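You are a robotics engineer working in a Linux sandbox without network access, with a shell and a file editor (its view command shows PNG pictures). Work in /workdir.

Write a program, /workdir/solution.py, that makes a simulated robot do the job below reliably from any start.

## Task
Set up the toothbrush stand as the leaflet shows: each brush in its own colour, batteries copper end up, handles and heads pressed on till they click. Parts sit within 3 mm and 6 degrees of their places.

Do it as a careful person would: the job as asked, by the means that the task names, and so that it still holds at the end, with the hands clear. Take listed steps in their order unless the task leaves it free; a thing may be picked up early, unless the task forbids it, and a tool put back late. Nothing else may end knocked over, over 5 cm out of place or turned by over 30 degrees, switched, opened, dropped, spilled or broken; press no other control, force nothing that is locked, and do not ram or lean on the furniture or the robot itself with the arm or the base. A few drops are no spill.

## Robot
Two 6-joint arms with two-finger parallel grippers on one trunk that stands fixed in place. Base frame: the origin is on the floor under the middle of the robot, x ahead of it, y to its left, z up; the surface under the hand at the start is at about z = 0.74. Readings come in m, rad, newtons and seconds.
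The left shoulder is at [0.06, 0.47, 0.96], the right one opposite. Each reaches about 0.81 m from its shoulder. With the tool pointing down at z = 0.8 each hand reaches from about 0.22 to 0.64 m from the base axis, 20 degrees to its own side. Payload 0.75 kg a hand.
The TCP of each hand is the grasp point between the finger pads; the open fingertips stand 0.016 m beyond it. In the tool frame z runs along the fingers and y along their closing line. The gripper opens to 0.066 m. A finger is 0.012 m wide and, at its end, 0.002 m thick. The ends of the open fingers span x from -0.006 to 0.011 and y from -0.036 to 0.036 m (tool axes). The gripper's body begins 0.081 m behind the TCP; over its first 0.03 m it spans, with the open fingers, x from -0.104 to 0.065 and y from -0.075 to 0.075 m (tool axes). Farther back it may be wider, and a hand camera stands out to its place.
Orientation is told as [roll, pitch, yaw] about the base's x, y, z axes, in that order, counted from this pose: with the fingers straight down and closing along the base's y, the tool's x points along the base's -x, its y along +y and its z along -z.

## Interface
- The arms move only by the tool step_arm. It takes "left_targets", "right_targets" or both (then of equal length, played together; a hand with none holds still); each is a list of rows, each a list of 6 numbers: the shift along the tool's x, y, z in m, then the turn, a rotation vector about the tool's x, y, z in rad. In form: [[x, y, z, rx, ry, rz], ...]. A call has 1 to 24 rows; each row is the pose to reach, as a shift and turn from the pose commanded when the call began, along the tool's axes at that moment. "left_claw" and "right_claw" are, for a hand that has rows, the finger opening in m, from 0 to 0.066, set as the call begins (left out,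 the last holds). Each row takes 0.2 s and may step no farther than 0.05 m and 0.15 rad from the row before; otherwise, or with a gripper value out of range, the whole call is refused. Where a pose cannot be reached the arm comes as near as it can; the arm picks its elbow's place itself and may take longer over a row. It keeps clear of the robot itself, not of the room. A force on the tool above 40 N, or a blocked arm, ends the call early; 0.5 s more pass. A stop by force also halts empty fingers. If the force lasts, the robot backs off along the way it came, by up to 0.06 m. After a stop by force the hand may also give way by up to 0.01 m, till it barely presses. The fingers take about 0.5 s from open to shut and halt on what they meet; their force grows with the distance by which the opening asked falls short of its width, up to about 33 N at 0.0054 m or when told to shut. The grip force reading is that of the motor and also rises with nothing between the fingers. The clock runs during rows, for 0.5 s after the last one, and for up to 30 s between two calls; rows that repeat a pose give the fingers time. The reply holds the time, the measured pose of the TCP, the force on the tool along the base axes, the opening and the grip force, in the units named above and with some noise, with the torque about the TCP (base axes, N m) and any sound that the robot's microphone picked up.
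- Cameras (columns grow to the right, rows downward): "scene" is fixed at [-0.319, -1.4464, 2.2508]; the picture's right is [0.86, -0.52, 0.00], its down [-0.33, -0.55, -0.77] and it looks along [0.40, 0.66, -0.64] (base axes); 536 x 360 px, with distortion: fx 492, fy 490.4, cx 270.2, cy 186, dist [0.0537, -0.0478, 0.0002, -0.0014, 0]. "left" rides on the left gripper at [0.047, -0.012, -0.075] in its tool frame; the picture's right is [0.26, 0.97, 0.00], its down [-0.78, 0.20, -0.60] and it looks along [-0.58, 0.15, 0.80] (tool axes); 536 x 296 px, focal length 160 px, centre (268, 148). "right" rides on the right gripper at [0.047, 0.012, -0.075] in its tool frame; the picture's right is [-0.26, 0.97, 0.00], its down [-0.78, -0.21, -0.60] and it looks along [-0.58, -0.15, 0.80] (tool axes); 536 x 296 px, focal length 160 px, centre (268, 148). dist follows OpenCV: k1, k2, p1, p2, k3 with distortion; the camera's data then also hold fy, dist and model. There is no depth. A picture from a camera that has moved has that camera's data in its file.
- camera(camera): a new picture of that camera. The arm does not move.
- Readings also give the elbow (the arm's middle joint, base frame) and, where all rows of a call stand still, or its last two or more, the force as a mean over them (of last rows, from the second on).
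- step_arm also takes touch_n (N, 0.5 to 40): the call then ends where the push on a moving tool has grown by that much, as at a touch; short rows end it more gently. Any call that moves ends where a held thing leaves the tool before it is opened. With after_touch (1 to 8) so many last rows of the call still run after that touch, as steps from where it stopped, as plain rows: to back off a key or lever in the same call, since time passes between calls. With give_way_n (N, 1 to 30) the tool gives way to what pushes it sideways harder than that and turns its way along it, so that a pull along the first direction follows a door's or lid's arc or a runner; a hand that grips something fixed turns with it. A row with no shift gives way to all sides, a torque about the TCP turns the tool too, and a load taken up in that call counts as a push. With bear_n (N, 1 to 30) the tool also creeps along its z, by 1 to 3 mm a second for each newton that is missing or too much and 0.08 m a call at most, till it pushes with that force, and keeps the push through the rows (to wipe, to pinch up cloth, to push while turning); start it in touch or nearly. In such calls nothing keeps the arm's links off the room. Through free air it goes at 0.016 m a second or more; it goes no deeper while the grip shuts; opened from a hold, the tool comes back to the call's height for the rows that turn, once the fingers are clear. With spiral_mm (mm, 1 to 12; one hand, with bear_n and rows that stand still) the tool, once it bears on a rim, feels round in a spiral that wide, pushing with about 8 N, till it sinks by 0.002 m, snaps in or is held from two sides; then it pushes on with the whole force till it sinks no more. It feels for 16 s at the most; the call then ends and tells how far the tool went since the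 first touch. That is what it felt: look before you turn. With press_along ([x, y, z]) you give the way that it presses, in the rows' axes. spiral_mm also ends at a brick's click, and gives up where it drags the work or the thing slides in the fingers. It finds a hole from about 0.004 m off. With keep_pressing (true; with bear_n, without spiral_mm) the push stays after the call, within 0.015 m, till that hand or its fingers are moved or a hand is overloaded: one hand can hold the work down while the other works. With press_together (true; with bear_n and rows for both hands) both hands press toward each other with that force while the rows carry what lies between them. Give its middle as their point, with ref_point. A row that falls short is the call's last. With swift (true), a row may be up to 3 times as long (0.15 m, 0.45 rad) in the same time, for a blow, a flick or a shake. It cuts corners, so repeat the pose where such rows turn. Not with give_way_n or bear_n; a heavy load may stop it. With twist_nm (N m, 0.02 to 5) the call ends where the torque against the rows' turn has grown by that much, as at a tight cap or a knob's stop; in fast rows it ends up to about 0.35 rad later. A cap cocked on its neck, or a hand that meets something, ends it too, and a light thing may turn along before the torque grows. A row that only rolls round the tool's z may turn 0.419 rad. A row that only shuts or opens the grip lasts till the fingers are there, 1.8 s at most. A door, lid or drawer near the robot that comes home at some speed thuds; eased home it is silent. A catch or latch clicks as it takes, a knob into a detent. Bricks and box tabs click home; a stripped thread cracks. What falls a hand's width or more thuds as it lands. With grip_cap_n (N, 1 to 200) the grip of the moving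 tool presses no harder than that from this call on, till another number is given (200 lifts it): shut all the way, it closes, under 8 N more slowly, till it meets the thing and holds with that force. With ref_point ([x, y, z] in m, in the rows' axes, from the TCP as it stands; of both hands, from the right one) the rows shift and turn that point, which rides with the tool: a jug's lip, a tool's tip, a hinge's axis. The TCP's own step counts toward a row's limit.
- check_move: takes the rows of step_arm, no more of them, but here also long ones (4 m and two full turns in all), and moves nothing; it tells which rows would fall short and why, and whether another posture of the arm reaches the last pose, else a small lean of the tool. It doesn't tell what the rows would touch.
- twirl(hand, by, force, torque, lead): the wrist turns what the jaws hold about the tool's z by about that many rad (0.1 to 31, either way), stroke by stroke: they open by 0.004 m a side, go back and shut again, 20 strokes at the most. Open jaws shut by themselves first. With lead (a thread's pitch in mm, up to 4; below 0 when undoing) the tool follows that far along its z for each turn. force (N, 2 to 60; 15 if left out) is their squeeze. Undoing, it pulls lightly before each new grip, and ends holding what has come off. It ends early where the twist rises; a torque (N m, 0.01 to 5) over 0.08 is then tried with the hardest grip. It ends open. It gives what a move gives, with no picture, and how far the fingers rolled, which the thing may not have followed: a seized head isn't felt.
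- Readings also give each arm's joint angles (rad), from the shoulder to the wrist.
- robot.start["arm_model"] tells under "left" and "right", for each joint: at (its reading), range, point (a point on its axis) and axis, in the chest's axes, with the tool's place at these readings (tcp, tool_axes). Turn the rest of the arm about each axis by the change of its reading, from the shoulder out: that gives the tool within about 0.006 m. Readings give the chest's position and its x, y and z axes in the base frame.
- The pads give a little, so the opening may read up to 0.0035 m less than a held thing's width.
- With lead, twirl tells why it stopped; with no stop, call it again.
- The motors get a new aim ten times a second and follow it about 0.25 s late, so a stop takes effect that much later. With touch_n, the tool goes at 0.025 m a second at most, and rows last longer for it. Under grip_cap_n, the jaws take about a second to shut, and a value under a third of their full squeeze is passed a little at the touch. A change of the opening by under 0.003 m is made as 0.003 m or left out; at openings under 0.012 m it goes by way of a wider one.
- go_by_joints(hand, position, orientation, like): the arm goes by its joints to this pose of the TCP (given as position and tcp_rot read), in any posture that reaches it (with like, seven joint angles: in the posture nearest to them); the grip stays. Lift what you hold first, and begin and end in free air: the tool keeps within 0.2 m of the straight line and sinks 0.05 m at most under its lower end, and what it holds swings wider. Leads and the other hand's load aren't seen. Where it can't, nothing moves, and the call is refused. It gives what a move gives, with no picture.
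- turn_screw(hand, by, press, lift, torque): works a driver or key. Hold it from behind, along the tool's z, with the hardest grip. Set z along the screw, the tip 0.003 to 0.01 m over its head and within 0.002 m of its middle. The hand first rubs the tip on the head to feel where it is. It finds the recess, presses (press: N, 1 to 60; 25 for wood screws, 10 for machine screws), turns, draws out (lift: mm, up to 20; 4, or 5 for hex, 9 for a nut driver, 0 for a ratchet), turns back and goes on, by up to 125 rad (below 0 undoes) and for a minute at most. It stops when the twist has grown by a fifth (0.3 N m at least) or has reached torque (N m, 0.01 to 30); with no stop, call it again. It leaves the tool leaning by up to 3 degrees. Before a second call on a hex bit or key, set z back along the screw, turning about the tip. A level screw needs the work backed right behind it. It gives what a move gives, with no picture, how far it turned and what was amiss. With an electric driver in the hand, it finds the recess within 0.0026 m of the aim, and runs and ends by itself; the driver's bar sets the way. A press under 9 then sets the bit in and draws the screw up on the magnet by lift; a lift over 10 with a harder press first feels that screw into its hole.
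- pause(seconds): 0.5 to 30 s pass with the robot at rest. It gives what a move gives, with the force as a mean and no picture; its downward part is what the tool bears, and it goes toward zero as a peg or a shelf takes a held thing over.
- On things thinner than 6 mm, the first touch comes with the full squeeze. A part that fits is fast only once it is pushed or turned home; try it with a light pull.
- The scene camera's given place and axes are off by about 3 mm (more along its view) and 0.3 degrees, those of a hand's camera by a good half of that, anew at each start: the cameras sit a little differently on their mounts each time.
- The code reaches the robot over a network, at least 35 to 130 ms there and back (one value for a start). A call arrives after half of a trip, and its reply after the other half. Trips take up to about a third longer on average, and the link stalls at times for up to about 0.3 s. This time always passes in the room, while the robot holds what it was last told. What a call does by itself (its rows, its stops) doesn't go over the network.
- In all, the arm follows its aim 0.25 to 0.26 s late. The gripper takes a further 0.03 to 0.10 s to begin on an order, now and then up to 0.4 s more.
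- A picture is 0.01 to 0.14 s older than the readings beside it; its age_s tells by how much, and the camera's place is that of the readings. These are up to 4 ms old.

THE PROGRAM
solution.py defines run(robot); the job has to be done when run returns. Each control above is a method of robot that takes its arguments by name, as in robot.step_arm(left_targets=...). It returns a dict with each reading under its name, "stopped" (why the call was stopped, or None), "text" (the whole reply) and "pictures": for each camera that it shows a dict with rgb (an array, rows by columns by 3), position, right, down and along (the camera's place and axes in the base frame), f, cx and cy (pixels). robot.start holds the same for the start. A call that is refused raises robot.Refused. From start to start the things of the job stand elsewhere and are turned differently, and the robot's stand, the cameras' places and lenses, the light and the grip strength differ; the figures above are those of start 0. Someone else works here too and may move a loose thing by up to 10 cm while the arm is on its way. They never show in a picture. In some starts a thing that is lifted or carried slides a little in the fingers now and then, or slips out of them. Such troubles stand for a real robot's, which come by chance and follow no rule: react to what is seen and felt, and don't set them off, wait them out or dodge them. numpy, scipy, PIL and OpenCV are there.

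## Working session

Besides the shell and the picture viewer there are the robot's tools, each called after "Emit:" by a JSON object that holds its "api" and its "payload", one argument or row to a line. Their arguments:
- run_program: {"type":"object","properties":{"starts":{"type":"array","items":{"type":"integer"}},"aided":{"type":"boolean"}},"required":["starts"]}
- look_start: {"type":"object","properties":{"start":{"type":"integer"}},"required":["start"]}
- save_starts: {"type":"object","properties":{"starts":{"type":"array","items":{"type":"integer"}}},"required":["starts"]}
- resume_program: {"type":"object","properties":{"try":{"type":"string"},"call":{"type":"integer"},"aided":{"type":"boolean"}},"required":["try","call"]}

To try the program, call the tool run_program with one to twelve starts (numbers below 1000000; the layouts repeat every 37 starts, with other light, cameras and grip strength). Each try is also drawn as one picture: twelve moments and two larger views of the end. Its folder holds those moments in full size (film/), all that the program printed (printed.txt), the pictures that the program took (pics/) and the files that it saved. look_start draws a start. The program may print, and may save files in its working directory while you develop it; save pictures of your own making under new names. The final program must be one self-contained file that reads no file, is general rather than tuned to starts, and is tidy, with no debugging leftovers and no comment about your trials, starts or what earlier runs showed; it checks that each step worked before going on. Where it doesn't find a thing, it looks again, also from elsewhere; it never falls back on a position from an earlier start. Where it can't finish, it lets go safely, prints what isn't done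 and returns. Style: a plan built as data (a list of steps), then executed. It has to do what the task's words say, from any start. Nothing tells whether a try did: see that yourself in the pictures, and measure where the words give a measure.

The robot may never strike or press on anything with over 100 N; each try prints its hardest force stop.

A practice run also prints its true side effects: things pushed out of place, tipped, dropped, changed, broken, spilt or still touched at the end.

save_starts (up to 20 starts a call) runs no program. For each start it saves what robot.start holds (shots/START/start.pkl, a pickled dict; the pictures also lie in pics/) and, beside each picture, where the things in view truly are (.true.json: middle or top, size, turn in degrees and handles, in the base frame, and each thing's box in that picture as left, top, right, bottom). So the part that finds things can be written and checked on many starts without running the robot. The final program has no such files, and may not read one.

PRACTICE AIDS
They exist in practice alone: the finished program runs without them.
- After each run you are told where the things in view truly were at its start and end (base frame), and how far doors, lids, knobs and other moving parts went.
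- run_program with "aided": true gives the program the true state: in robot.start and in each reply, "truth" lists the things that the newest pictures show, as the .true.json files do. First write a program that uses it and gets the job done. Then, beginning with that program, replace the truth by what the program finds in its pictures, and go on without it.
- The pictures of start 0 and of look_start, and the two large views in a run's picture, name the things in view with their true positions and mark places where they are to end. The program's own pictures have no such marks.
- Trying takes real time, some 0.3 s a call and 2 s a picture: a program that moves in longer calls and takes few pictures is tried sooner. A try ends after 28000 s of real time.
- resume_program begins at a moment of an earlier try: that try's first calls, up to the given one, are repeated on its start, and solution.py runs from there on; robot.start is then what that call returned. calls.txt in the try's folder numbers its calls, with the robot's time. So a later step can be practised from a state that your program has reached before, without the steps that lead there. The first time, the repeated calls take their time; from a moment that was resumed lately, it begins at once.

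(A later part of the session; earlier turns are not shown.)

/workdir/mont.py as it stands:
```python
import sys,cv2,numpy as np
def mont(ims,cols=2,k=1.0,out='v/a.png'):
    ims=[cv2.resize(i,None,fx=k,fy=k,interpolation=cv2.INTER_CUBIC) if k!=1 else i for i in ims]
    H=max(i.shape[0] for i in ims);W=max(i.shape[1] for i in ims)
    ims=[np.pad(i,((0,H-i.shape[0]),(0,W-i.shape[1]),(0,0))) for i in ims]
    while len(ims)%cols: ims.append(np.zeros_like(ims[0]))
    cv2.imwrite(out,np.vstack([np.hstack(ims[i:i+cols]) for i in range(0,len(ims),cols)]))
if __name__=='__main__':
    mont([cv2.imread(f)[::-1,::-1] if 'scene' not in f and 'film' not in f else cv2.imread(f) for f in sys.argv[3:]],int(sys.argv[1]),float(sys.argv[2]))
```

```bash
cd /workdir && cat src/d_arm.py src/e_see.py
```

```text
# ---------------------------------------------------------------- arms

DOWN = np.diag([-1.0, 1.0, -1.0])
JOINTS = [0, 1, 3, 4, 5, 6]
SAG = np.array([0, -12.5, 2, 0, -13, 0]) * 1e-3  # middle of each joint's dead band
PLAY = np.array([3.2, 19.5, 7.5, 3.0, 3.0, 3.0]) * 1e-3  # its half width
STICK = np.array([0.7, 1.5, 1.8, 2.5, 2.5, 2.5]) * 1e-3  # scatter of where a joint comes to rest
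STIFFNESS = np.array([80, 80, 80, 10, 10, 10.0])
DRIFT = np.array([4, 4, 4, 5, 5, 5]) * 1e-3  # the share of the joints' errors that changes with posture
OPEN = 0.066


def tool_axes(heading, lean):
    """Fingers pointing down, then leant forward by `lean` toward `heading`."""
    return spin(heading) @ turn([0, -lean, 0]) @ DOWN


def camera_axes(picture):
    return Rotation.from_matrix(np.array([picture[k] for k in ("right", "down", "along")]).T).as_matrix()


class Arm:
    """One arm. It moves in true coordinates and makes up for its joints' errors and friction."""

    def __init__(self, robot, side, belief):
        self.robot, self.side, self.belief = robot, side, belief
        self.sign = 1 if side == "left" else -1
        model = robot.start["arm_model"][side]
        chest = np.array(robot.start["chest position"])
        self.zero = np.array(model["at"])[JOINTS]
        self.limits = np.array(model["range"])[JOINTS]
        self.points = np.array(model["point"])[JOINTS] + chest
        self.axes = unit(np.array(model["axis"])[JOINTS])
        self.tcp = np.array(model["tcp"]) + chest
        self.tool = Rotation.from_matrix(np.array(model["tool_axes"]).T).as_matrix()
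        self.shoulder = self.points[1]
        self.errors = np.zeros(12)  # lasting joint offsets, then those that drift
        belief.add(self, np.r_[[0.04] * 6, DRIFT])
        self.read(robot.start)
        self.command, self.seen_at = self.q.copy(), self.q.copy()
        self.friction = np.c_[SAG, PLAY]
        self.friction_cov = np.array([np.diag([0.01 ** 2, (0.2 * d) ** 2]) for d in PLAY])
        picture, (p, R) = robot.start["pictures"][side], self.pose()
        self.mount = (picture["position"] - p) @ R, R.T @ camera_axes(picture)
        self.camera = Body(belief, "camera")
        self.camera.put(np.array(picture["position"]), camera_axes(picture), spread(1.7, 0.2), self)
        self.gain, self.held = np.ones(3), None

    def forward(self, q):
        R, t, axes, points = np.eye(3), np.zeros(3), np.empty((6, 3)), np.empty((6, 3))
        for j, angle in enumerate(q - self.zero):
            axes[j], points[j] = R @ self.axes[j], R @ self.points[j] + t
            R = R @ turn(self.axes[j] * angle)
            t = points[j] - R @ self.points[j]
        p = R @ self.tcp + t
        return p, R @ self.tool, np.vstack([np.cross(axes, p - points).T, axes.T])

    def true(self, q):
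        return self.forward(q + self.errors[:6] + self.errors[6:])

    def pose(self):
        return self.true(self.q)[:2]

    def twist(self):
        p, _, J = self.true(self.q)
        J[:3] += skew(p) @ J[3:]
        full = np.zeros((6, len(self.belief.cov)))
        full[:, self.slots] = np.hstack([J, J])
        return full

    def shift(self, step):
        self.errors = self.errors + step

    def state(self):
        return {"errors": self.errors}

    def drift(self):
        """Forget the part of the errors that belongs to the posture last seen from."""
        keep = 0.97 * np.exp(-norm(self.q - self.seen_at) / 1.5)
        slots, cov = np.arange(self.slots.start + 6, self.slots.stop), self.belief.cov
        cov[slots] *= keep
        cov[:, slots] *= keep
        cov[slots, slots] += (1 - keep ** 2) * DRIFT ** 2
        self.errors, self.seen_at = self.errors * np.repeat([1, keep], 6), self.q

    def joints_for(self, p, R, near=None):
        """Joint readings that put the TCP at a pose (elbow up, wrist bent down), or None."""
        q = near
        if q is None:
            toward = bearing(p - 0.2 * R[:, 2] - self.shoulder)
            q = np.array([toward, 0.5, 1.5, 0, 1.2, wrap(toward - bearing(R[:, 1]) + np.pi / 2)])
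        for _ in range(25):
            p1, R1, J = self.true(q)
            miss = np.r_[p - p1, 0.3 * cv2.Rodrigues(R @ R1.T)[0].ravel()]
            if norm(miss) < 3e-5:
                return q
            J[3:] *= 0.3
            step = np.linalg.solve(J.T @ J + 1e-5 * np.eye(6), J.T @ miss)
            q = np.clip(q + step / max(1, norm(step) / 0.5), *self.limits.T)
        return None

    def locate(self, q, p, R, trust):
        """Refine rounded joint readings with the tool pose that the robot derives from them."""
        p1, R1, J = self.forward(q)
        weight = np.array([5, 5, 5, 1.5, 1.5, 1.5])
        miss, J = np.r_[p - p1, turn_of(R @ R1.T)] * weight, J * weight[:, None]
        self.q = q + np.linalg.solve(J.T @ J + trust * np.eye(6), J.T @ miss)

    def read(self, reply):
        self.reply, self.gap = reply, reply[self.side + "_finger_gap"]
        R = Rotation.from_euler("xyz", reply[self.side + "_tcp_rot"]).as_matrix() @ DOWN
        self.locate(np.array(reply[self.side + "_joint angles"])[JOINTS], reply[self.side + "_position"], R, 0.3)

    def picture(self):
        picture = self.robot.camera(camera=self.side)["pictures"][self.side]
        R = camera_axes(picture) @ self.mount[1].T
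        self.locate(self.q, picture["position"] - R @ self.mount[0], R, 0.02)
        self.drift()
        return picture

    def send(self, commands, claw=None, **options):
        """Play joint commands as rows of step_arm. Returns what the robot told."""
        path, poses = [self.command], [self.forward(self.command)]
        for q in commands:
            (p0, R0, _), (p1, R1, _) = poses[-1], self.forward(q)
            n = int(max(norm(p1 - p0) / 0.042, norm(turn_of(R1 @ R0.T)) / 0.13)) + 1
            path += list(np.linspace(path[-1], q, n + 1)[1:])
            poses += [self.forward(q) for q in path[-n:]]
        if claw is not None:
            options[self.side + "_claw"] = float(np.clip(claw, 0, OPEN))
        told = ""
        for i in range(1, len(path), 24):
            p0, R0, _ = poses[i - 1]
            rows = [np.r_[(p - p0) @ R0, turn_of(R0.T @ R)].tolist() for p, R, _ in poses[i:i + 24]]
            self.read(self.robot.step_arm(**{self.side + "_targets": rows}, **options))
            self.command = path[i:i + 24][-1]
            told += self.reply["text"]
            if self.reply["stopped"]:
                self.command = self.q + self.friction[:, 0]
                self.friction_cov[:, 0, 0] += self.friction[:, 1] ** 2
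                break
        return told

    def follow(self, path, claw=None, force=None, **options):
        """Lead the joints along a path, each command ahead by the joint's dead band.

        With `force` (one for each pose, or one for all) the commands also lie so far beyond
        the path that the tool pushes with that force.
        """
        middle, play = self.friction.T
        side = np.clip((self.command - self.q - middle) / play, -1, 1)
        start, last, commands = self.q, self.q, []
        for q in path:
            side = np.clip(side + (q - last) / 4e-4, -1, 1)
            commands.append(q + middle + play * side)
            last = q
        if force is not None:
            forces = np.broadcast_to(force, (len(path), 3))
            commands = [c + self.bend(q, f) for c, q, f in zip(commands, path, forces)]
        told = self.send(commands + commands[-1:], claw, **options)
        if force is None and not self.reply["stopped"]:
            self.learn_friction(side, norm(last - start))
        return told

    def bend(self, q, force):
        """How far the joints give under a force along the line through the tool or what it holds."""
        p, R, J = self.true(q)
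        lever = R @ self.held.p if self.held else np.zeros(3)
        return J.T @ np.r_[force, np.cross(lever, force)] / STIFFNESS

    def learn_friction(self, side, travel):
        for j in np.flatnonzero(np.abs(side) == 1):
            cov, h = self.friction_cov[j], np.array([1, side[j]])
            cov[0, 0] += 0.1 * STICK[j] ** 2 + (0.01 * travel) ** 2
            gain = cov @ h / (h @ cov @ h + STICK[j] ** 2)
            self.friction[j] += gain * (self.command[j] - self.q[j] - h @ self.friction[j])
            cov -= np.outer(gain, h @ cov)
        self.friction[:, 1] = np.clip(self.friction[:, 1], 0.3 * PLAY, 2 * PLAY)

    def line(self, p, R, step=0.02, start=None):
        """The joint path along a straight line."""
        q = self.q if start is None else start
        p0, R0, _ = self.true(q)
        w = turn_of(R @ R0.T)
        n, path = int(max(norm(p - p0) / step, norm(w) / (5 * step))) + 1, []
        for t in np.arange(1, n + 1) / n:
            q = self.joints_for(p0 + t * (p - p0), turn(t * w) @ R0, q)
            if q is None:
                raise Trouble("a pose is out of the %s arm's reach" % self.side)
            path.append(q)
        return path

    def move(self, p, R=None, step=0.02, **options):
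        return self.follow(self.line(p, self.pose()[1] if R is None else R, step), **options)

    def grip(self, opening, **options):
        self.send([self.q + self.friction[:, 0]] * 4, opening, **options)


# ---------------------------------------------------------------- seeing

# hue, half width of the hue and least saturation
HUES = {"blue": (210, 25, 0.45), "pink": (340, 20, 0.4), "green": (125, 35, 0.4), "yellow": (48, 10, 0.72),
        "orange": (25, 10, 0.75), "purple": (275, 22, 0.35), "teal": (172, 14, 0.45), "copper": (32, 12, 0.4)}
CHROMA = np.eye(3) - 0.98 / 3
FINGER = np.array([(x, y, z) for z, xs, ys in ((16, (-2, 9.5), (0, 2)), (-68, (-18, 35), (0, 24)))
                   for x in xs for y in ys]) * MM


def ramp(x, width):
    return np.clip(x / width * 0.5 + 0.5, 0, 1)


def sample(image, uv):
    uv = uv.astype("f4")
    return cv2.remap(image, uv[..., 0], uv[..., 1], cv2.INTER_LINEAR, borderMode=cv2.BORDER_REPLICATE)


class View:
    """A picture from a hand camera."""

    def __init__(self, arm, picture):
        self.arm, self.picture, self.f = arm, picture, picture["f"]
        self.centre = np.array([picture["cx"], picture["cy"]]) - 0.5
        self.size = np.array(picture["rgb"].shape[1::-1])
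        self.balance()
        self.aim()
        p, R = arm.pose()
        self.fingers = np.zeros(self.size[::-1], np.uint8)
        for side in (1, -1):
            self.fill(self.fingers, p + (FINGER + [0, arm.gap / 2, 0]) * [1, side, 1] @ R.T, 1)

    def balance(self):
        self.rgb = (self.picture["rgb"] / 255 * self.arm.gain).astype("f4")
        self.hsv, self.maps = cv2.cvtColor(self.rgb, cv2.COLOR_RGB2HSV), {}

    def aim(self):
        self.p, self.R = self.arm.camera.pose()

    def project(self, points):
        d = (points - self.p) @ self.R
        return d[..., :2] / np.maximum(d[..., 2:], 1e-3) * self.f + self.centre

    def ground(self, uv, z):
        """Where the rays through pixels meet a height."""
        rays = np.c_[(uv - self.centre) / self.f, np.ones(len(uv))] @ self.R.T
        return self.p + rays * (z - self.p[2]) / np.minimum(rays[:, 2:], -1e-3)

    def inside(self, uv, border=3):
        return ((uv > border) & (uv < self.size - 1 - border)).all(-1)

    def fill(self, image, points, value):
        corners = (np.clip(self.project(points), -2e3, 2e3) * 16).astype("i4")
        cv2.fillConvexPoly(image, cv2.convexHull(corners), value, shift=4)

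    def like(self, colour):
        """For each pixel, how much it is of that colour."""
        if colour not in self.maps:
            hue, saturation, value = self.hsv.transpose(2, 0, 1)
            if colour == "grey":
                like = ramp(0.3 - saturation, 0.1)
            elif colour == "speckle":
                rough = cv2.blur(abs(value - cv2.blur(value, (7, 7))), (7, 7)) / (cv2.blur(value, (7, 7)) + 0.1)
                like = self.like("grey") * ramp(rough - 0.04, 0.02) * ramp(value - 0.2, 0.1)
            elif colour == "black":
                like = ramp(0.2 - value, 0.08)
            else:
                middle, width, least = HUES[colour]
                like = ramp(width - abs((hue - middle + 180) % 360 - 180), 4)
                like = like * ramp(saturation - least, 0.1) * ramp(value - 0.1, 0.04)
            self.maps[colour] = like.astype("f4")
        return self.maps[colour]

    def paint(self, bodies):
        """The pieces in view from far to near, and a picture of their numbers."""
        layers = []
        for body in bodies:
            p, R = body.pose()
            for piece in body.pieces:
                offset = p + R @ piece.middle - self.p
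                if piece.colour == "grey":
                    layers.append((9, body, piece, p, R))
                elif offset @ self.R[:, 2] > 0.03 and self.inside(self.project(offset + self.p), -80):
                    far = norm(offset[:2]) + 0.1 * abs(offset[2]) - (body.parent is self.arm)
                    layers.append((far, body, piece, p, R))
        layers = [layer[1:] for layer in sorted(layers, key=lambda layer: -layer[0])]
        numbers = np.full(self.size[::-1], -1, np.int16)
        for k, (_, piece, p, R) in enumerate(layers):
            for hull in p + piece.hulls @ R.T:
                if ((hull - self.p) @ self.R[:, 2]).max() > 0.01:
                    self.fill(numbers, hull, k)
        numbers[self.fingers > 0] = len(layers)
        return layers, numbers

    def outlines(self, bodies):
        """The visible outline of each piece: points on its body, their pixels and their normals there."""
        layers, numbers = self.paint(bodies)
        colours = np.array([piece.colour for _, piece, _, _ in layers] + ["finger", ""])
        for k, (body, piece, p, R) in enumerate(layers):
            step = (4 if piece.colour == "grey" else 1.5) * norm(p + R @ piece.middle - self.p) / self.f
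            points, normals = piece.outline((self.p - p) @ R, step)
            uv, normals = self.project(p + points @ R.T), unit((normals @ R.T @ self.R)[:, :2])
            keep = self.inside(uv, 4) & ((points[:, 2] > 5.1 * MM) | (piece.colour != "grey"))
            points, uv, normals = points[keep], uv[keep], normals[keep]
            outer, inner = (numbers[tuple(np.rint(uv + t * normals).astype(int).T[::-1])] for t in (2.5, -1))
            keep = (outer < k) & (colours[outer] != piece.colour) & ((inner <= k) | (colours[inner] == piece.colour))
            if keep.sum() > 2:
                yield body, piece, points[keep], uv[keep], normals[keep]

    def edges(self, colour, uv, normals, reach):
        """How far out along each normal the colour ends, and whether it does so clearly."""
        t, rows = np.arange(-reach - 4, reach + 4.01, 0.5), np.arange(len(uv))
        across = uv[:, None] + t[:, None] * normals[:, None]
        total, j = np.cumsum(sample(self.like(colour), across), 1), np.arange(8, len(t) - 8)
        drop = (total[:, j - 1] - total[:, j - 6] - total[:, j + 5] + total[:, j]) / 5
        k = j[np.argmax(drop - 0.15 * abs(t[j]) / reach, 1)]
        clear = drop[rows, k - 8] > 0.3
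        if reach > 3:
            return t[k], clear
        rgb = sample(self.rgb, across)
        change = (rgb[rows, k - 4] - rgb[rows, k + 4]) @ (np.eye(3) if colour == "black" else CHROMA)
        slope = cv2.GaussianBlur(-np.gradient(np.einsum("ntc,nc->nt", rgb, unit(change)), axis=1), (5, 1), 1.0)
        k = k - 3 + np.argmax(slope[rows[:, None], k[:, None] + np.arange(-3, 4)], 1)
        a, b, c = (slope[rows, k + i] for i in (-1, 0, 1))
        finer = 0.5 * (a - c) / np.minimum(a - 2 * b + c, -1e-9)
        return t[k] + 0.5 * finer, clear & (abs(finer) <= 0.6) & (b > 0.008)

    def marks(self, bodies, ignore, reach):
        """For each body and piece: outline points, where the picture has them, normals, and which are clear."""
        marks = {}
        for body, piece, points, uv, normals in self.outlines(bodies):
            if body not in ignore:
                out, clear = self.edges(piece.colour, uv, normals, reach)
                marks.setdefault(body, []).append((piece, points, uv + out[:, None] * normals, normals, clear))
        return marks

    def fit(self, bodies, ignore=(), guide=None):
        """Update the belief so that the bodies' outlines lie on the picture's edges; rate each body.

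        A guide, made of rough marks, brings the outlines near first.
        """
        belief = self.arm.belief
        self.aim()
        prior, moved = np.linalg.inv(belief.cov), np.zeros(len(belief.cov))
        for reach in (200, 7, 7, 4, 2, 2) if guide else (7, 4, 2, 2):
            marks = guide if reach == 200 else self.marks(bodies, ignore, reach)
            camera = self.arm.camera.twist()
            twists = {body: body.twist() - camera for body in marks}
            for scale in (0.6 * reach, 0.35 * reach):
                H, g = prior.copy(), -prior @ moved
                for body, twist in twists.items():
                    h, b = self.evidence(body, marks[body], scale)
                    H += twist.T @ h @ twist
                    g += twist.T @ b
                step = np.linalg.solve(H, g)
                belief.shift(step)
                moved += step
                self.aim()
        belief.cov = np.linalg.inv(H)
        belief.cov = (belief.cov + belief.cov.T) / 2
        for body in bodies:
            if body not in marks and body not in ignore:
                body.match, body.shown = 0.0, 0

    def evidence(self, body, marks, scale):
        """What a body's edges tell about its twist relative to the camera."""
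        (p, R), H, g, hits = body.pose(), np.zeros((6, 6)), np.zeros(6), []
        for piece, points, uv, normals, clear in marks:
            points = p + points @ R.T
            d = (points - self.p) @ self.R
            miss = ((uv - self.project(points)) * normals).sum(1)
            G = np.c_[normals, -(normals * d[:, :2]).sum(1) / d[:, 2]] * self.f / d[:, 2:] @ self.R.T
            J = np.c_[G, np.cross(points, G), np.ones(len(G))]  # the last unknown: the piece looks swollen
            weight = clear / (1 + (miss / scale) ** 2) ** 2 * 2.0 / (1 + len(G) / 60)
            h, b = J.T @ (J * weight[:, None]), J.T @ (weight * miss)
            k = h[:6, 6] / (h[6, 6] + 0.25 ** -2)
            H += h[:6, :6] - np.outer(k, h[6, :6])
            g += b[:6] - k * b[6]
            if piece.colour != "grey":
                hits += list(clear & (abs(miss) < 1.2))
        body.match, body.shown = (np.mean(hits) if hits else 0.0), len(hits)
        return H, g
```

```bash
cd /workdir && cat src/f_find.py src/g_plan.py
```

```text
# ---------------------------------------------------------------- finding

GRID = np.stack(np.meshgrid(np.linspace(0.17, 0.9, 244), np.linspace(-0.62, 0.7, 440), 0), -1).reshape(-1, 3)


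def seen_share(view, image, points):
    """An image's value at points of the room, and which of them the view shows."""
    uv = view.project(points).reshape(len(points), -1, 2)
    shown = view.inside(uv, 0) & (sample(view.fingers, uv) == 0)
    return sample(image, uv) * shown, shown


def search_stand(view):
    """The stand's likeliest pose in one view, as (score, place, axes)."""
    soft = {c: cv2.GaussianBlur(cv2.morphologyEx(view.like(c), cv2.MORPH_CLOSE, np.ones((13, 13))), (0, 0), 3)
            for c in RINGS}
    rings = {c: np.array([*at, 26]) * MM for c, at in RINGS.items()}
    slab = np.array([(x, y, 17) for x in (-60, 5, 55) for y in (-125, -65, 0, 65, 125)]) * MM
    best = (0, None, None)
    for anchor in "pink", "green":
        spots = GRID + UP * (TABLE + 26 * MM)
        values = seen_share(view, soft[anchor], spots.reshape(-1, 440, 3))[0].ravel()
        spots = spots[np.argsort(-values)[:1500]]
        for yaw in np.arange(-75, 76, 3) * DEG:
            for scale in 0.88, 1, 1.12:
                axes = spin(yaw) * [scale, scale, 1]
                origin = (spots - axes @ rings[anchor])[:, None]
                colours = sum(seen_share(view, soft[c], origin + axes @ rings[c])[0][:, 0] for c in RINGS) / 4
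                speckle, shown = seen_share(view, view.like("speckle"), origin + slab @ axes.T)
                score = colours * speckle.sum(1) / (shown.sum(1) + 2)
                if score.max() > best[0]:
                    best = (score.max(), origin[score.argmax(), 0], spin(yaw))
    return best


def stand_guide(view, stand, p, R):
    """Rough marks that lead the stand's outline to a pose found in this view."""
    points = np.repeat([piece.middle for piece in stand.pieces[1:]], 2, axis=0)
    normals = np.tile(np.eye(2), (4, 1))
    return {stand: [(stand.pieces[0], points, view.project(p + points @ R.T), normals, np.ones(8, bool))]}


def likeness(view, maps, body, feet, axes):
    """How well a view fits the body with its foot and axis so, and how much of it would show."""
    sight = feet + axes * body.height / 2 - view.p
    margin = 2.5 * np.linalg.norm(sight, axis=1, keepdims=True) / view.f + 1 * MM
    sight = unit(sight)
    side = unit(np.cross(axes, sight))
    along, steep = np.cross(sight, side), abs((axes * sight).sum(1, keepdims=True))
    score, count, whole = 0, 0, 0
    for k, piece in enumerate(body.pieces):
        low, high = piece.hulls[..., 2].min(), piece.hulls[..., 2].max()
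        levels = np.linspace(low + 2 * MM, high - 2 * MM, 2 + int((high - low) / 0.012))
        radii = piece.radius(levels)
        inner = [feet + axes * z + side * r * u for z, r in zip(levels, radii) for u in (-0.55, 0, 0.55)]
        outer = [feet + axes * z + side * (r + margin) * u for z, r in zip(levels, radii) for u in (-1, 1)]
        ends = [(feet + axes * z + along * u * (r * steep + margin), feet + axes * z + along * u * (r * steep - margin))
                for z, r, u in ((low, radii[0], -1), (high, radii[-1], 1))]
        ends = ends[:1] * (k == 0) + ends[1:] * (k == len(body.pieces) - 1)
        inner, outer = inner + [end[1] for end in ends] * 2, outer + [end[0] for end in ends] * 2
        (a, shown), (b, clear) = (seen_share(view, maps[piece.colour], np.stack(x, 1)) for x in (inner, outer))
        score = score + (a.sum(1) - b.sum(1) * shown.sum(1) / np.maximum(clear.sum(1), 1) * 1.2)
        count, whole = count + shown.sum(1), whole + len(inner)
    return score / whole, count / whole


def search_part(views, part, others, lying=False):
    """A part's likeliest pose in some views, apart from the other things, as (score, foot, axis)."""
    main = max(part.pieces, key=lambda piece: np.ptp(piece.hulls[..., 2]) * (piece.colour != "black"))
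    middles = GRID + UP * (TABLE + TRAY + (part.radius - 4 * MM if lying else main.middle[2]))
    maps, votes = [], 0
    for view in views:
        layers, numbers = view.paint(others)
        colours = np.array([piece.colour for _, piece, _, _ in layers] + ["finger", ""])[numbers]
        maps.append({piece.colour: view.like(piece.colour)
                     * (1 - cv2.dilate((colours == piece.colour).astype("f4"), np.ones((3, 3))))
                     for piece in part.pieces})
        votes = votes + seen_share(view, maps[-1][main.colour], middles.reshape(-1, 440, 3))[0].ravel()
    middles = middles[np.argsort(-votes)[:min(2500, np.count_nonzero(votes > 0.3) + 1)]]
    best = (0, None, None)
    for axis in [spin(a)[:, 0] for a in np.arange(0, 360, 10) * DEG] if lying else [UP]:
        feet, axes = middles - axis * main.middle[2], np.tile(axis, (len(middles), 1))
        scores, shown = np.sum([likeness(v, m, part, feet, axes) for v, m in zip(views, maps)], 0)
        scores = scores / (np.maximum(shown, 1) + 0.3)
        if scores.max() > best[0]:
            best = (scores.max(), feet[scores.argmax()], axis)
    return best


# ---------------------------------------------------------------- room to move

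PAD = np.array([4, 0, 6]) * MM  # the middle of the pads' ends, in tool axes
PLATFORM = np.array([0.185, 0.81])  # the front and the top of the plate that the arms stand on


def box_points(xs, ys, zs):
    spans = [np.linspace(a, b, int((b - a) / 14) + 2) for a, b in (xs, ys, zs)]
    return np.stack(np.meshgrid(*spans), -1).reshape(-1, 3) * MM


BLADE = np.array([FINGER[i] + (FINGER[i + 4] - FINGER[i]) * t for i in range(4) for t in np.linspace(0, 1, 12)])
PALM = np.vstack([box_points((-35, 35), (-78, 78), (-94, -81)), box_points((45, 68), (-28, 28), (-105, -72)),
                  box_points((-115, -40), (-22, 22), (-113, -100)), box_points((-40, 40), (-40, 40), (-230, -217)),
                  box_points((-40, 40), (-40, 40), (-160, -147))])


def hand_points(gap, load=None):
    """Points on the hand, and on what it holds, in tool axes."""
    blade = BLADE + [0, gap / 2, 0]
    points = [PALM, blade, blade * [1, -1, 1]]
    if load:
        a, z = np.meshgrid(np.arange(8) * np.pi / 4, np.linspace(0, load.height, 6))
        points.append(load.p + np.c_[load.radius * np.cos(a.ravel()), load.radius * np.sin(a.ravel()), z.ravel()] @ load.R.T)
    return np.vstack(points)


def clearance(points, bodies):
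    """The least distance from points to the robot's platform or to any of the bodies."""
    least = (points[:, ::2] - PLATFORM).max(1).min()
    for body in bodies:
        p, R = body.pose()
        local = (points - p) @ R
        if body.kind == "stand":
            gaps = (abs(local) - np.array([68, 135, 31]) * MM).max(1)
        else:
            radius = {"tube": 21 * MM, "head": 11 * MM}.get(body.kind, body.radius)
            gaps = np.maximum(np.hypot(local[:, 0], local[:, 1]) - radius, abs(local[:, 2] - body.height / 2) - body.height / 2)
        least = min(least, gaps.min())
    return least


def awkwardness(arm, p, R, points=None, bodies=()):
    """A cost for a pose: stretched arm, straight or rolled wrist, little room. Infinite if it can't be had."""
    stretch = norm(p - 0.2 * R[:, 2] - arm.shoulder)
    room = 0.02 if points is None or stretch > 0.59 else clearance(p + points @ R.T, bodies)
    q = arm.joints_for(p, R) if stretch < 0.59 and room > 2 * MM else None
    if q is None or q[4] < 0.2:
        return np.inf
    excess = [(stretch - 0.53) / 0.025, (0.75 - q[4]) / 0.2, (abs(q[3]) - 0.9) / 0.4, (abs(q[5]) - 2.2) / 0.3,
              (0.02 - room) / 0.006]
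    return float(np.sum(np.maximum(excess, 0) ** 2) + 0.1 * q[3] ** 2 + 0.1 * q[5] ** 2)


def holding(point, heading, lean):
    """The TCP pose that has the pads at a point."""
    R = tool_axes(heading, lean)
    return point - R @ PAD, R


def route(arm, p, R, bodies):
    """A joint path up, across and down to a pose: as low as leaves room, so that little can fall far."""
    (p0, R0), goal = arm.pose(), arm.joints_for(p, R)
    if goal is None:
        raise Trouble("a pose is out of the %s arm's reach" % arm.side)
    points = hand_points(OPEN if arm.held is None else arm.gap, arm.held)
    best = (-np.inf, None)
    for height in np.arange(min(p0[2], p[2]), 1.12, 0.015):
        try:
            up = arm.line(p0 + UP * (height - p0[2]), R0, 0.025) if height > p0[2] + 0.004 else [arm.q]
            down = arm.line(p + UP * (height - p[2]), R, 0.02, goal)[::-1] if height > p[2] + 0.004 else []
        except Trouble:
            break
        down = down + [goal]
        n = int(max(abs(down[0] - up[-1]) / [0.06, 0.06, 0.06, 0.13, 0.13, 0.13])) + 2
        across = up[-1] + np.outer((1 - np.cos(np.linspace(0, np.pi, n + 3)[1:])) / 2, down[0] - up[-1])
        rooms = []
        for q in np.linspace(up[-1], down[0], 2 * n):
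            p1, R1, _ = arm.true(q)
            world = p1 + points @ R1.T
            wanted = min(0.025, 0.008 + 0.3 * min(norm((p1 - p0) * FLAT), norm((p1 - p) * FLAT)))
            rooms.append(min(clearance(world, bodies), world[:, 2].min() - TABLE - TRAY) - wanted)
        if min(rooms) > best[0]:
            best = (min(rooms), up + list(across) + down[1:])
        if best[0] >= 0:
            break
    if best[0] < -0.012:
        raise Trouble("the %s arm finds no clear way" % arm.side)
    return best[1]
```

```bash
cd /workdir && cat src/h_job.py dev.py rp.py build.sh
```

```text
# ---------------------------------------------------------------- the job

# For each kind: the hand, the height of the pads on it, its width there, the liked lean,
# whether its front must face the stand's, how deep it goes in, and the push that seats it.
KINDS = {
    "timer": dict(hand="left", grip=78, width=30, lean=20, faced=False, depth=8, push=3),
    "tube": dict(hand="right", grip=70, width=34, lean=20, faced=True, depth=8, push=3),
    "beaker": dict(hand="left", grip=70, width=56, lean=20, faced=False, depth=8, push=3),
    "cup": dict(hand="left", grip=30, width=25, lean=12, faced=False, depth=14, push=3),
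    "battery": dict(hand="left", grip=47, width=14, lean=12, faced=False, depth=40, push=3),
    "handle": dict(hand="right", grip=45, width=25, lean=5, faced=True, depth=21, push=20),
    "head": dict(hand="right", grip=15, width=14, lean=5, faced=True, depth=19, push=20),
}
BENCH = {"left": (0.33, 0.05, -8 * DEG), "right": (0.33, -0.005, 25 * DEG)}
SPOTS = {"left": [(0.56, 0.38), (0.68, 0.38), (0.56, 0.52), (0.56, 0.24), (0.38, 0.4), (0.35, 0.15), (0.6, 0.08)],
         "right": [(0.45, -0.28), (0.58, -0.28), (0.5, -0.42), (0.5, -0.14), (0.3, -0.35), (0.35, -0.1), (0.62, -0.08)]}


class Job:
    def __init__(self, robot):
        self.belief = Belief()
        self.arms = {side: Arm(robot, side, self.belief) for side in ("left", "right")}
        self.stand = Body(self.belief, "stand")
        self.parts = [Body(self.belief, kind) for kind in ("beaker", "timer", "tube")]
        self.parts += [Body(self.belief, kind, colour) for kind in ("handle", "cup", "head") for colour in RINGS]
        self.parts += [Body(self.belief, "battery") for _ in RINGS]
        self.seated = {}

    def known(self, *but):
        return [body for body in [self.stand] + self.parts if body.known and body not in but]

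    # ---- moving and looking

    def travel(self, arm, p, R, claw=None):
        arm.follow(route(arm, p, R, self.known(arm.held)), claw)

    def park(self, arm):
        p = np.array([0.3, 0.45 * arm.sign, 1.0])
        if norm(arm.pose()[0] - p) > 0.06:
            self.travel(arm, p, tool_axes(0, 0), OPEN)

    def use(self, side):
        self.park(self.arms["left" if side == "right" else "right"])
        return self.arms[side]

    def look(self, arm, view=None, guide=None):
        """Take a picture and bring the belief up to it; things that don't fit it get no say."""
        view = view or View(arm, arm.picture())
        bodies, before = self.known(), self.belief.save()
        SNAP(self, view)  #D
        view.fit(bodies, guide=guide)
        misfits = [body for body in bodies if body.shown > 20 and body.match < 0.4]
        if misfits:
            self.belief.restore(before)
            view.fit(bodies, misfits, None if self.stand in misfits else guide)
        SEEN(self, view)  #D
        return view

    def face(self, arm, point, distance, veer=0.0, lean=20 * DEG):
        """Bring the camera to where it shows a point below the fingers."""
        best, points = (np.inf,), hand_points(OPEN)
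        for heading in bearing(point - arm.shoulder) + veer + np.arange(-60, 61, 15) * DEG:
            for tilt in np.arange(0, 61, 10) * DEG:
                R = tool_axes(heading, tilt)
                p = point - R @ np.array([0.032 - 0.2 * distance, 0, distance])
                cost = (wrap(heading - bearing(point - arm.shoulder) - veer) / 0.4) ** 2 + ((tilt - lean) / 0.3) ** 2
                if cost < best[0]:
                    best = min(best, (cost + awkwardness(arm, p, R, points, self.known()), p, R), key=lambda c: c[0])
        if best[0] == np.inf:
            raise Trouble("the %s hand can't look there" % arm.side)
        self.travel(arm, *best[1:], OPEN)

    def sight_stand(self, arm):
        """Find the stand in a new picture, wherever in it it is."""
        view, stand = View(arm, arm.picture()), self.stand
        score, p, R = search_stand(view)
        NOTE("stand score", round(score, 2))  #D
        if score < 0.3:
            return False
        if not stand.known:
            stand.put(p, R, spread([60, 60, 0.1], [0.05, 0.05, 20]))
        self.look(arm, view, stand_guide(view, stand, p, R))
        if stand.match > 0.6:
            layers, numbers = view.paint(self.known())
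            pixels = view.picture["rgb"][cv2.erode((numbers == 0).astype("u1"), np.ones((7, 7))) > 0]
            pixels = pixels[(pixels.max(1) < 245) & (pixels.max(1) > 50)]
            if len(pixels) > 300:
                arm.gain = pixels.mean() / pixels.mean(0)
        return stand.match > 0.6

    def find_stand(self, arm):
        spots = [self.stand.p] * self.stand.known + [np.array([x, y, TABLE]) for x in (0.54, 0.36) for y in (0, 0.15, -0.15)]
        for spot in spots:
            self.face(arm, spot, 0.27, arm.sign * 30 * DEG, 15 * DEG)
            if self.sight_stand(arm):
                return
        raise Trouble("the stand is not to be seen")

    def calibrate(self):
        for side in self.arms:
            arm = self.use(side)
            self.find_stand(arm)
            for distance, veer, lean in (0.2, -10, 25), (0.15, 45, 35), (0.14, 10, 45):
                self.face(arm, self.stand.p + UP * SLAB, distance, arm.sign * veer * DEG, lean * DEG)
                self.sight_stand(arm)
        self.home = (*self.stand.p[:2], self.stand.yaw())

    def survey(self, side):
        """Look over one side of the table till all parts for that hand are found."""
        arm, views = self.use(side), []
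        for spot in SPOTS[side]:
            missing = [part for part in self.parts if not part.known and KINDS[part.kind]["hand"] == side]
            if not missing:
                return
            self.face(arm, np.array([*spot, TABLE + 0.03]), 0.22, -arm.sign * 10 * DEG * (-1) ** len(views), 25 * DEG)
            views.append(self.look(arm))
            for part in missing if len(views) > 1 else []:
                score, foot, _ = search_part(views, part, self.known())
                NOTE("found", part.name, round(score, 2), foot)  #D
                if score > 0.38:
                    part.put(foot, np.eye(3), spread([5, 5, 0.3], [0.2, 0.2, 0.1]))
            self.look(arm, views[-1])
        raise Trouble("some parts are not to be seen")

    def face_rows(self):
        """The parts on a tray face the same way as its rows."""
        rows = [np.array([part.p for part in self.parts if part.kind == kind]) for kind in ("handle", "head")]
        along = np.linalg.svd(np.vstack([row - row.mean(0) for row in rows]))[2][0]
        for part in self.parts:
            if KINDS[part.kind]["faced"]:
                part.R = spin(bearing(along * np.sign(along[1])) - np.pi / 2)

    # ---- moving the stand

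    def drag(self, x, y, yaw, within=0.012):
        """Take the stand by a ring and slide it."""
        stand = self.stand
        for _ in range(4):
            p0, yaw0 = stand.p, stand.yaw()
            shift = np.array([x, y, TABLE]) - p0
            NOTE("drag left", shift * 1e3, (yaw - yaw0) / DEG)  #D
            if norm(shift) < within and abs(yaw - yaw0) < within * 7:
                return
            best = (np.inf,)
            for arm in self.arms.values():
                for colour in "pink", "green":
                    others = [b for b in self.known(stand) if not (b.parent and norm((b.p / MM)[:2] - RINGS[colour]) < 9)]
                    for heading in np.arange(-60, 61, 15) * DEG:
                        for lean in np.array([15, 25, 35, 45, 58]) * DEG:
                            def at(t):
                                ring = np.array([*RINGS[colour], 31]) * MM
                                return holding(p0 + t * shift + spin(yaw0 + t * (yaw - yaw0)) @ ring,
                                               yaw0 + t * (yaw - yaw0) + heading, lean)
                            cost = awkwardness(arm, *at(0), hand_points(0.045), others)
                            if cost < best[0]:
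                                cost += awkwardness(arm, *at(1), hand_points(0.045)) + (lean / 0.6) ** 2
                                best = min(best, (cost, arm, colour, heading, lean), key=lambda c: c[0])
            if best[0] == np.inf:
                raise Trouble("no hand can take the stand")
            _, arm, colour, heading, lean = best
            NOTE("drag", best[0], arm.side, colour, heading / DEG, lean / DEG)  #D
            self.use(arm.side)
            ring = np.array([*RINGS[colour], 31]) * MM

            def grasp():
                return holding(stand.p + stand.R @ ring, stand.yaw() + heading, lean)

            p, R = grasp()
            self.travel(arm, p + UP * 0.04, R, 0.046)
            self.look(arm)
            self.approach(arm, grasp, 0.04)
            arm.grip(0)
            NOTE("gap", arm.gap)  #D
            p, R = holding(np.array([x, y, TABLE]) + spin(yaw) @ ring, yaw + heading, lean)
            path = arm.line(p, R, 0.008)
            arm.follow(path, force=unit(shift) * 6)
            NOTE("dragged", (arm.pose()[0] - p) * 1e3, turn_of(arm.pose()[1] @ R.T) / DEG, arm.reply[arm.side + "_contact_force"])  #D
            arm.grip(0)
            arm.grip(0.046)
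            p, R = arm.pose()
            axes = spin(bearing(R[:, 1]) - np.pi / 2 - heading)
            stand.put((p + R @ PAD - axes @ ring) * FLAT + UP * TABLE, axes, spread([5, 5, 0.1], [0.05, 0.05, 8]))
            arm.move(p + UP * 0.06)
            if not self.sight_stand(arm):
                self.find_stand(arm)

    # ---- taking and placing

    def approach(self, arm, grasp, height):
        """Come down on a grasp from above and centre on it."""
        p, R = grasp()
        if norm((arm.pose()[0] - p) * FLAT) > 2.5 * MM:
            arm.move(p + UP * height * 0.9, R)
        arm.move(p + UP * 2 * MM, R, 0.012)
        for _ in range(3):
            self.look(arm)
            p, R = grasp()
            miss = arm.pose()[0] - p
            NOTE("approach miss", miss @ R * 1e3)  #D
            if abs(miss @ R[:, 1]) < 1.2 * MM and norm(miss) < 2.5 * MM:
                break
            arm.move(p, R)

    def seat(self, kind, place):
        """Where a part's foot belongs, and what it goes into or onto."""
        if kind in REAR_RINGS or kind == "cup":
            at = RINGS[place] if kind == "cup" else REAR_RINGS[kind]
            return self.stand.p + self.stand.R @ (np.array([*at, 0]) * MM + UP * SLAB), self.stand
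        below, height = {"battery": ("cup", 3), "handle": ("cup", 33), "head": ("handle", 85.5)}[kind]
        base = self.seated[below, place]
        p, R = base.pose()
        return p + R[:, 2] * height * MM, base

    def choose_grip(self, arm, part, place):
        spec, (seat, base) = KINDS[part.kind], self.seat(part.kind, place)
        points, grip = hand_points(spec["width"] * MM + 0.016), UP * spec["grip"] * MM
        ends = ((part.p + grip, part.yaw()), (seat + grip + UP * spec["depth"] * MM / 2, self.stand.yaw()))
        headings = [0.0] if part.kind in ("tube", "head") else np.arange(-105, 106, 15) * DEG
        others, best = self.known(part, base, self.stand), (np.inf,)
        for lean in np.arange(0, 46, 5) * DEG:
            cost = ((lean / DEG - spec["lean"]) / 12) ** 2
            if cost < best[0]:
                here, there = (np.array([awkwardness(arm, *holding(point, yaw + heading, lean), points, others)
                                         for heading in headings]) for point, yaw in ends)
                i, j = [np.argmin(here + there)] * 2 if spec["faced"] else (here.argmin(), there.argmin())
                best = min(best, (cost + here[i] + there[j], headings[i], headings[j], lean))
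        if best[0] == np.inf:
            raise Trouble("the %s hand can't bring the %s to its place" % (arm.side, part.name))
        NOTE("grip", part.name, np.r_[best[0], np.array(best[1:]) / DEG])  #D
        return best[1:]

    def take(self, arm, part, heading, lean):
        spec = KINDS[part.kind]
        heading += part.yaw()

        def grasp():
            return holding(part.p + UP * spec["grip"] * MM, heading, lean)

        height, (p, R) = part.height - spec["grip"] * MM + 0.028, grasp()
        self.travel(arm, p + UP * height, R, spec["width"] * MM + 0.02)
        part.blur(spread([1, 1, 0], 0))
        self.look(arm)
        if part.match < 0.5:
            raise Trouble("the %s is not where it was" % part.name)
        self.approach(arm, grasp, height)
        arm.grip(0, grip_cap_n=15 if part.kind in ("beaker", "tube") else 200)
        NOTE("gap", arm.gap, arm.reply[arm.side + "_grasp_force"])  #D
        if abs(arm.gap - spec["width"] * MM) > 0.008:
            raise Trouble("the fingers missed the %s" % part.name)
        p, R = arm.pose()
        foot = part.p - R[:, 1] * ((part.p + UP * spec["grip"] * MM - p) @ R[:, 1])
        axes = turn(np.cross(UP, unit(UP - R[:, 1] * R[2, 1]))) @ part.R
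        part.put(foot, axes, spread([1, 0.2, 1], [0.4, 2, 0.4]), arm, PAD)
        arm.held = part
        arm.move(p + UP * 0.025, step=0.01)
        self.look(arm)
        NOTE("held", part.p * 1e3, part.match)  #D

    def insert(self, arm, part, place, heading):
        spec = KINDS[part.kind]
        depth = spec["depth"] * MM

        def tool(height):
            """The TCP pose that has the part upright, so high over its seat."""
            R = spin(self.stand.yaw()) @ part.R.T
            if not spec["faced"]:
                R = spin(self.stand.yaw() + heading + np.pi / 2 - bearing(R[:, 1])) @ R
            return self.seat(part.kind, place)[0] + UP * height - R @ part.p, R

        def miss():
            return part.pose()[0] - self.seat(part.kind, place)[0]

        self.travel(arm, *tool(depth + 0.014))
        part.blur(spread([1, 0.1, 1], [0.1, 1.5, 0.1]), PAD)
        self.look(arm)
        NOTE("held", part.p * 1e3, part.match)  #D
        for attempt in range(6):
            for height in 5, 4, 3, 3:
                arm.move(*tool(depth + height * MM))
                self.look(arm)
                NOTE("hover", miss() * 1e3, part.match)  #D
                if norm(miss()[:2]) < 0.8 * MM:
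                    break
            for height in [depth - 6 * MM] + [12 * MM] * (part.kind == "handle"):
                path = arm.line(*tool(height), 0.002)
                arm.follow(path, force=np.zeros(3))
                NOTE("down", miss() * 1e3, arm.reply[arm.side + "_contact_force"])  #D
                self.look(arm)
                NOTE("  seen", miss() * 1e3, part.match)  #D
            if miss()[2] < depth - 2.5 * MM:
                break
        else:
            raise Trouble("the %s does not go in" % part.name)
        low = 7 * MM if part.kind == "battery" else 0
        arm.follow(arm.line(*tool(low), 0.004), force=np.zeros(3))
        for push in (3,) if spec["push"] < 5 else (3, 8, 14, 20, 26):
            if part.kind != "battery":
                told = arm.follow(arm.line(*tool(low), 0.004) * 2, force=-UP * push)
                NOTE("push", push, miss() * 1e3, arm.reply[arm.side + "_contact_force"], told[told.find("elbow"):][-200:] if "click" in told else "", arm.reply["stopped"])  #D
                if "click" in told:
                    break
        arm.grip(0)
        self.look(arm)
        NOTE("  seen", miss() * 1e3, part.match)  #D
        arm.grip(arm.gap + 0.016)
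        arm.held = None
        part.put(self.seat(part.kind, place)[0], spin(part.yaw()), spread([1, 1, 2], [0.5, 0.5, 2]), self.stand)
        self.seated[part.kind, place] = part
        arm.move(arm.pose()[0] + UP * (part.height - spec["grip"] * MM + 0.03), step=0.012)
        self.look(arm)
        NOTE("placed", part.name, part.p * 1e3, part.match)  #D

    def fit(self, kind, place):
        arm = self.use(KINDS[kind]["hand"])
        part = min((part for part in self.parts if part.kind == kind and part.colour in (None, place)
                    and part.parent is None), key=lambda part: part.p[1])
        taking, placing, lean = self.choose_grip(arm, part, place)
        self.take(arm, part, taking, lean)
        self.insert(arm, part, place, placing)


PLAN = ([("calibrate",), ("survey", "right"), ("face_rows",), ("survey", "left"), ("drag", *BENCH["left"])]
        + [("fit", kind, None) for kind in ("beaker", "timer", "tube")]
        + [("fit", kind, colour) for kind in ("cup", "battery") for colour in reversed(RINGS)]
        + [("drag", *BENCH["right"])]
        + [("fit", kind, colour) for kind in ("handle", "head") for colour in RINGS])


def run(robot):
    job = Job(robot)
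    for name, *details in PLAN:
        NOTE("==", name, *details)  #D
        try:
            getattr(job, name)(*details)
        except Trouble as trouble:
            print("Not done:", name, details, trouble)
            return


import pickle, traceback, time
LOG = dict(calls=[], snaps=[], notes=[], pics=0)
def NOTE(*a):
    f = lambda x: np.round(x, 3 if np.abs(x).max() < 2 and np.ndim(x) == 0 or np.abs(x).max() < 1 else 1).tolist() if isinstance(x, (np.ndarray, float, list)) and len(np.ravel(x)) else x
    LOG["notes"].append("%d " % len(LOG["calls"]) + " ".join(str(f(x)) for x in a))
def _state(job):
    al = [job.stand] + job.parts + [a.camera for a in job.arms.values()]
    par = lambda b: None if b.parent is None else b.parent.side if isinstance(b.parent, Arm) else al.index(b.parent)
    return dict(bodies=[(b.p, b.R, par(b), b.known, b.match, b.shown) for b in al], arms={s: (a.q, a.errors, a.gap, a.gain) for s, a in job.arms.items()})
def SNAP(job, view):
    LOG["snaps"].append(dict(call=len(LOG["calls"]), pic=view.picture["n"], side=view.arm.side, before=_state(job), cov=job.belief.cov.astype("f4") if KEEP_COV else None))
def SEEN(job, view):
    LOG["snaps"][-1]["after"] = _state(job)
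    bad = ["%s %.2f/%d" % (b.name, b.match, b.shown) for b in job.known() if b.shown > 20 and b.match < 0.55]
    if bad: NOTE("   snap", len(LOG["snaps"]) - 1, "poor:", "; ".join(bad))
KEEP_COV = True
class Spy:
    def __init__(s, robot): s.r = robot; s.start = robot.start; s.Refused = robot.Refused
    def __getattr__(s, name):
        def call(**k):
            r = getattr(s.r, name)(**k)
            if name == "camera":
                LOG["pics"] += 1; r["pictures"][k["camera"]]["n"] = LOG["pics"]
            LOG["calls"].append((name, {a: b for a, b in k.items() if "targets" not in a}, {a: b for a, b in r.items() if a not in ("pictures", "text")}))
            if r.get("stopped"): NOTE("STOP", r["stopped"])
            t = r.get("text", "")
            for w in ("click", "thud", "short", "sound", "left the"):
                if w in t: NOTE("TEXT", t[max(0, t.find(w) - 60):t.find(w) + 80].replace("\n", " ")); break
            return r
        return call
_send = Arm.send
def _logged_send(self, commands, claw=None, **o):
    q0 = self.q; c0 = self.command; t = _send(self, commands, claw, **o)
    LOG.setdefault("sends", []).append((len(LOG["calls"]), self.side, q0, c0, self.command, self.q, self.friction.copy(), self.reply[self.side + "_contact_force"], self.reply[self.side + "_torque"], commands[max(-len(commands), -3)]))
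    return t
Arm.send = _logged_send
_run = run
def run(robot):
    t = time.time()
    try:
        _run(Spy(robot))
    except Exception:
        NOTE(traceback.format_exc()); print(traceback.format_exc()[-700:])
    NOTE("real", time.time() - t, "cpu", time.process_time())
    LOG["start"] = {k: v for k, v in robot.start.items()}
    pickle.dump(LOG, open("log.pkl", "wb")); open("notes.txt", "w").write("\n".join(LOG["notes"]) + "\n")
"replay tools: python3 rp.py RUN k1 k2 ... draws snapshots"
import pickle,types,glob,time,sys,os
for f in sorted(glob.glob('/workdir/src/*.py')): exec(''.join(l for l in open(f) if not l.endswith('  #D\n')))
from mont import mont
from PIL import Image
def rundir(r): return sorted(glob.glob('/workdir/runs/%s*'%r))[-1] if r!='.' else sorted(glob.glob('/workdir/runs/*'))[-1]
class Replay:
    def __init__(s,r):
        s.dir=rundir(r); s.L=pickle.load(open(s.dir+'/log.pkl','rb')); s.job=Job(types.SimpleNamespace(start=s.L['start']))
        s.pics=[f for f in sorted(glob.glob(s.dir+'/pics/*.png'),key=lambda f:int(os.path.basename(f).split('_')[0])) if not os.path.basename(f).startswith('000')]
    def load(s,k,when='after'):
        sn=s.L['snaps'][k]; job=s.job; st=sn.get(when,sn['before']); al=[job.stand]+job.parts+[a.camera for a in job.arms.values()]
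        for a in job.arms.values(): a.q,a.errors,a.gap,a.gain=st['arms'][a.side]; a.held=None
        for b,(p,R,par,kn,m,sh) in zip(al,st['bodies']):
            b.p,b.R,b.known,b.match,b.shown=p,R,kn,m,sh; b.parent=None if par is None else job.arms[par] if isinstance(par,str) else al[par]
            if isinstance(par,str) and b.kind!='camera': job.arms[par].held=b
        if sn['cov'] is not None: job.belief.cov=sn['cov'].astype(float)+1e-12*np.eye(len(sn['cov']))
        pic=dict(s.L['start']['pictures'][sn['side']]); pic['rgb']=np.array(Image.open(s.pics[sn['pic']-1]).convert('RGB'))
        return View(job.arms[sn['side']],pic)
def draw(v,bodies,k=2,crop=None):
    im=cv2.resize(v.picture['rgb'][...,::-1],None,fx=k,fy=k,interpolation=cv2.INTER_CUBIC); v.aim()
    for b,pc,X,uv,n in v.outlines(bodies):
        for q in uv: cv2.circle(im,tuple(np.rint((q+.5)*k-.5).astype(int)),0 if k<4 else 1,(255,255,255) if k<4 else (255,0,255),-1)
    im=im[::-1,::-1]
    if crop: im=im[int(crop[1]*k):int(crop[3]*k),int(crop[0]*k):int(crop[2]*k)]
    return im.copy()
if __name__=='__main__':
    R=Replay(sys.argv[1]); mode=sys.argv[2]; ims=[]
    for k in sys.argv[3:]:
        if k[0]=='c': k=[i for i,sn in enumerate(R.L['snaps']) if sn['call']<=int(k[1:])][-1]
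        v=R.load(int(k)); im=draw(v,R.job.known(),*{'w':(1.25,None),'m':(2,(100,70,436,296)),'z':(4,(188,130,348,296))}[mode]); cv2.putText(im,'%s c%d'%(k,R.L['snaps'][int(k)]['call']),(3,14),0,.5,(0,255,255)); ims.append(im)
    mont(ims,3 if len(ims)>4 or len(ims)==3 else 2)
#!/bin/bash
cd /workdir
if [ "$1" = final ]; then cat src/*.py | grep -v '  #D$' > solution.py; else cat src/*.py dev.py > solution.py; fi
python3 -c "import ast;ast.parse(open('solution.py').read())" && wc -l solution.py
```

```bash
cd /workdir && ls runs runs/012* && cat runs/012*/notes.txt | head -120; cat mont.py
```

```text
runs:
002_start1
004_start0
005_start9
006_start9
007_start9
008_start1
008_start13
008_start20
008_start27
008_start28
008_start8
009_start0
010_start0
011_start0
012_start0

runs/012_start0:
calls.txt
film
film.png
log.pkl
notes.txt
pics
printed.txt
solution.py
0 == calibrate
3 stand score 0.87
5 stand score 0.74
7 stand score 0.86
9 stand score 0.82
12 stand score 0.82
14 stand score 0.84
16 stand score 0.84
18 stand score 0.83
18 == survey right
22 found tube 0.62 [0.636, -0.283, 0.748]
22 found blue handle 0.7 [0.53, -0.253, 0.748]
22 found pink handle 0.74 [0.527, -0.379, 0.748]
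22 found green handle 0.71 [0.533, -0.187, 0.748]
22 found yellow handle 0.57 [0.53, -0.316, 0.748]
22 found blue head 0.37 [0.407, -0.376, 0.748]
22 found pink head 0.39 [0.425, -0.316, 0.748]
22 found green head 0.45 [0.425, -0.253, 0.748]
22 found yellow head 0.39 [0.413, -0.208, 0.748]
24    snap 12 poor: yellow head 0.41/56
24 found blue head 0.55 [0.425, -0.379, 0.748]
24    snap 13 poor: yellow head 0.43/56
24 == face_rows
24 == survey left
29 found beaker 0.84 [0.732, 0.429, 0.748]
29 found timer 0.68 [0.723, 0.309, 0.748]
29 found blue cup 0.81 [0.621, 0.342, 0.748]
29 found pink cup 0.84 [0.627, 0.471, 0.748]
29 found green cup 0.68 [0.618, 0.276, 0.748]
29 found yellow cup 0.59 [0.621, 0.405, 0.748]
29 found battery 0.32 [0.624, 0.405, 0.748]
29 found battery 0.32 [0.624, 0.405, 0.748]
29 found battery 0.32 [0.624, 0.405, 0.748]
29 found battery 0.32 [0.624, 0.405, 0.748]
29    snap 17 poor: timer 0.49/53; green cup 0.47/34
31 found battery 0.74 [0.521, 0.288, 0.748]
31 found battery 0.71 [0.524, 0.351, 0.748]
31 found battery 0.58 [0.524, 0.411, 0.748]
31 found battery 0.56 [0.53, 0.471, 0.748]
31    snap 19 poor: battery 0.50/48; battery 0.48/54
31 == drag 0.33 0.05 -0.14
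31 drag left [-227.2, -8.3, 0.0] 9.8
31 drag 1.378 left pink 0.0 15.0
36 approach miss [-1.0, 1.0, -2.1]
38 approach miss [1.3, -0.3, 0.9]
39 gap 0.032
41 dragged [-10.3, 3.2, -4.4] [0.4, 2.1, 2.6] [13.8, -8.0, -0.2]
45 stand score 0.81
45 drag left [-8.2, -16.8, 0.0] -21.3
45 drag 0.264 right green 45.0 15.0
52 approach miss [3.6, 0.1, -1.0]
54 approach miss [2.6, -0.5, 1.3]
56 approach miss [2.5, 0.5, 1.4]
58 gap 0.031
59 dragged [-7.5, -24.7, -1.5] [-5.4, 2.3, -1.8] [10.3, 22.7, 0.2]
63 stand score 0.5
63    snap 28 poor: yellow head 0.02/61
63 drag left [9.2, 12.9, 0.0] -14.2
63 drag 0.41 right green 30.0 15.0
65    snap 29 poor: yellow head 0.00/29
67 approach miss [-0.0, -1.6, -1.9]
69 approach miss [0.9, 1.6, -0.4]
71 approach miss [-0.667, 0.507, -0.183]
72 gap 0.032
73 dragged [13.5, 22.0, 11.1] [5.2, -3.5, 3.2] [-6.9, -19.8, -1.1]
77 stand score 0.78
77    snap 33 poor: yellow head 0.00/23
77 drag left [-7.1, -26.0, -0.0] -6.3
77 drag 0.256 right green 60.0 15.0
81 approach miss [1.6, -0.6, -2.5]
83 approach miss [2.7, 0.5, -0.4]
85 approach miss [1.5, 1.4, -0.5]
87 gap 0.032
88 dragged [-7.1, -21.3, -1.4] [-5.6, 2.1, -0.8] [8.9, 23.2, -0.3]
92 stand score 0.43
92 == fit beaker None
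93 grip beaker [3.8, 0.0, -15.0, 35.0]
96    snap 39 poor: beaker 0.43/220
96 real 109.6 cpu 14.9
import sys,cv2,numpy as np
def mont(ims,cols=2,k=1.0,out='v/a.png'):
    ims=[cv2.resize(i,None,fx=k,fy=k,interpolation=cv2.INTER_CUBIC) if k!=1 else i for i in ims]
    H=max(i.shape[0] for i in ims);W=max(i.shape[1] for i in ims)
    ims=[np.pad(i,((0,H-i.shape[0]),(0,W-i.shape[1]),(0,0))) for i in ims]
    while len(ims)%cols: ims.append(np.zeros_like(ims[0]))
    cv2.imwrite(out,np.vstack([np.hstack(ims[i:i+cols]) for i in range(0,len(ims),cols)]))
if __name__=='__main__':
    mont([cv2.imread(f)[::-1,::-1] if 'scene' not in f and 'film' not in f else cv2.imread(f) for f in sys.argv[3:]],int(sys.argv[1]),float(sys.argv[2]))
```

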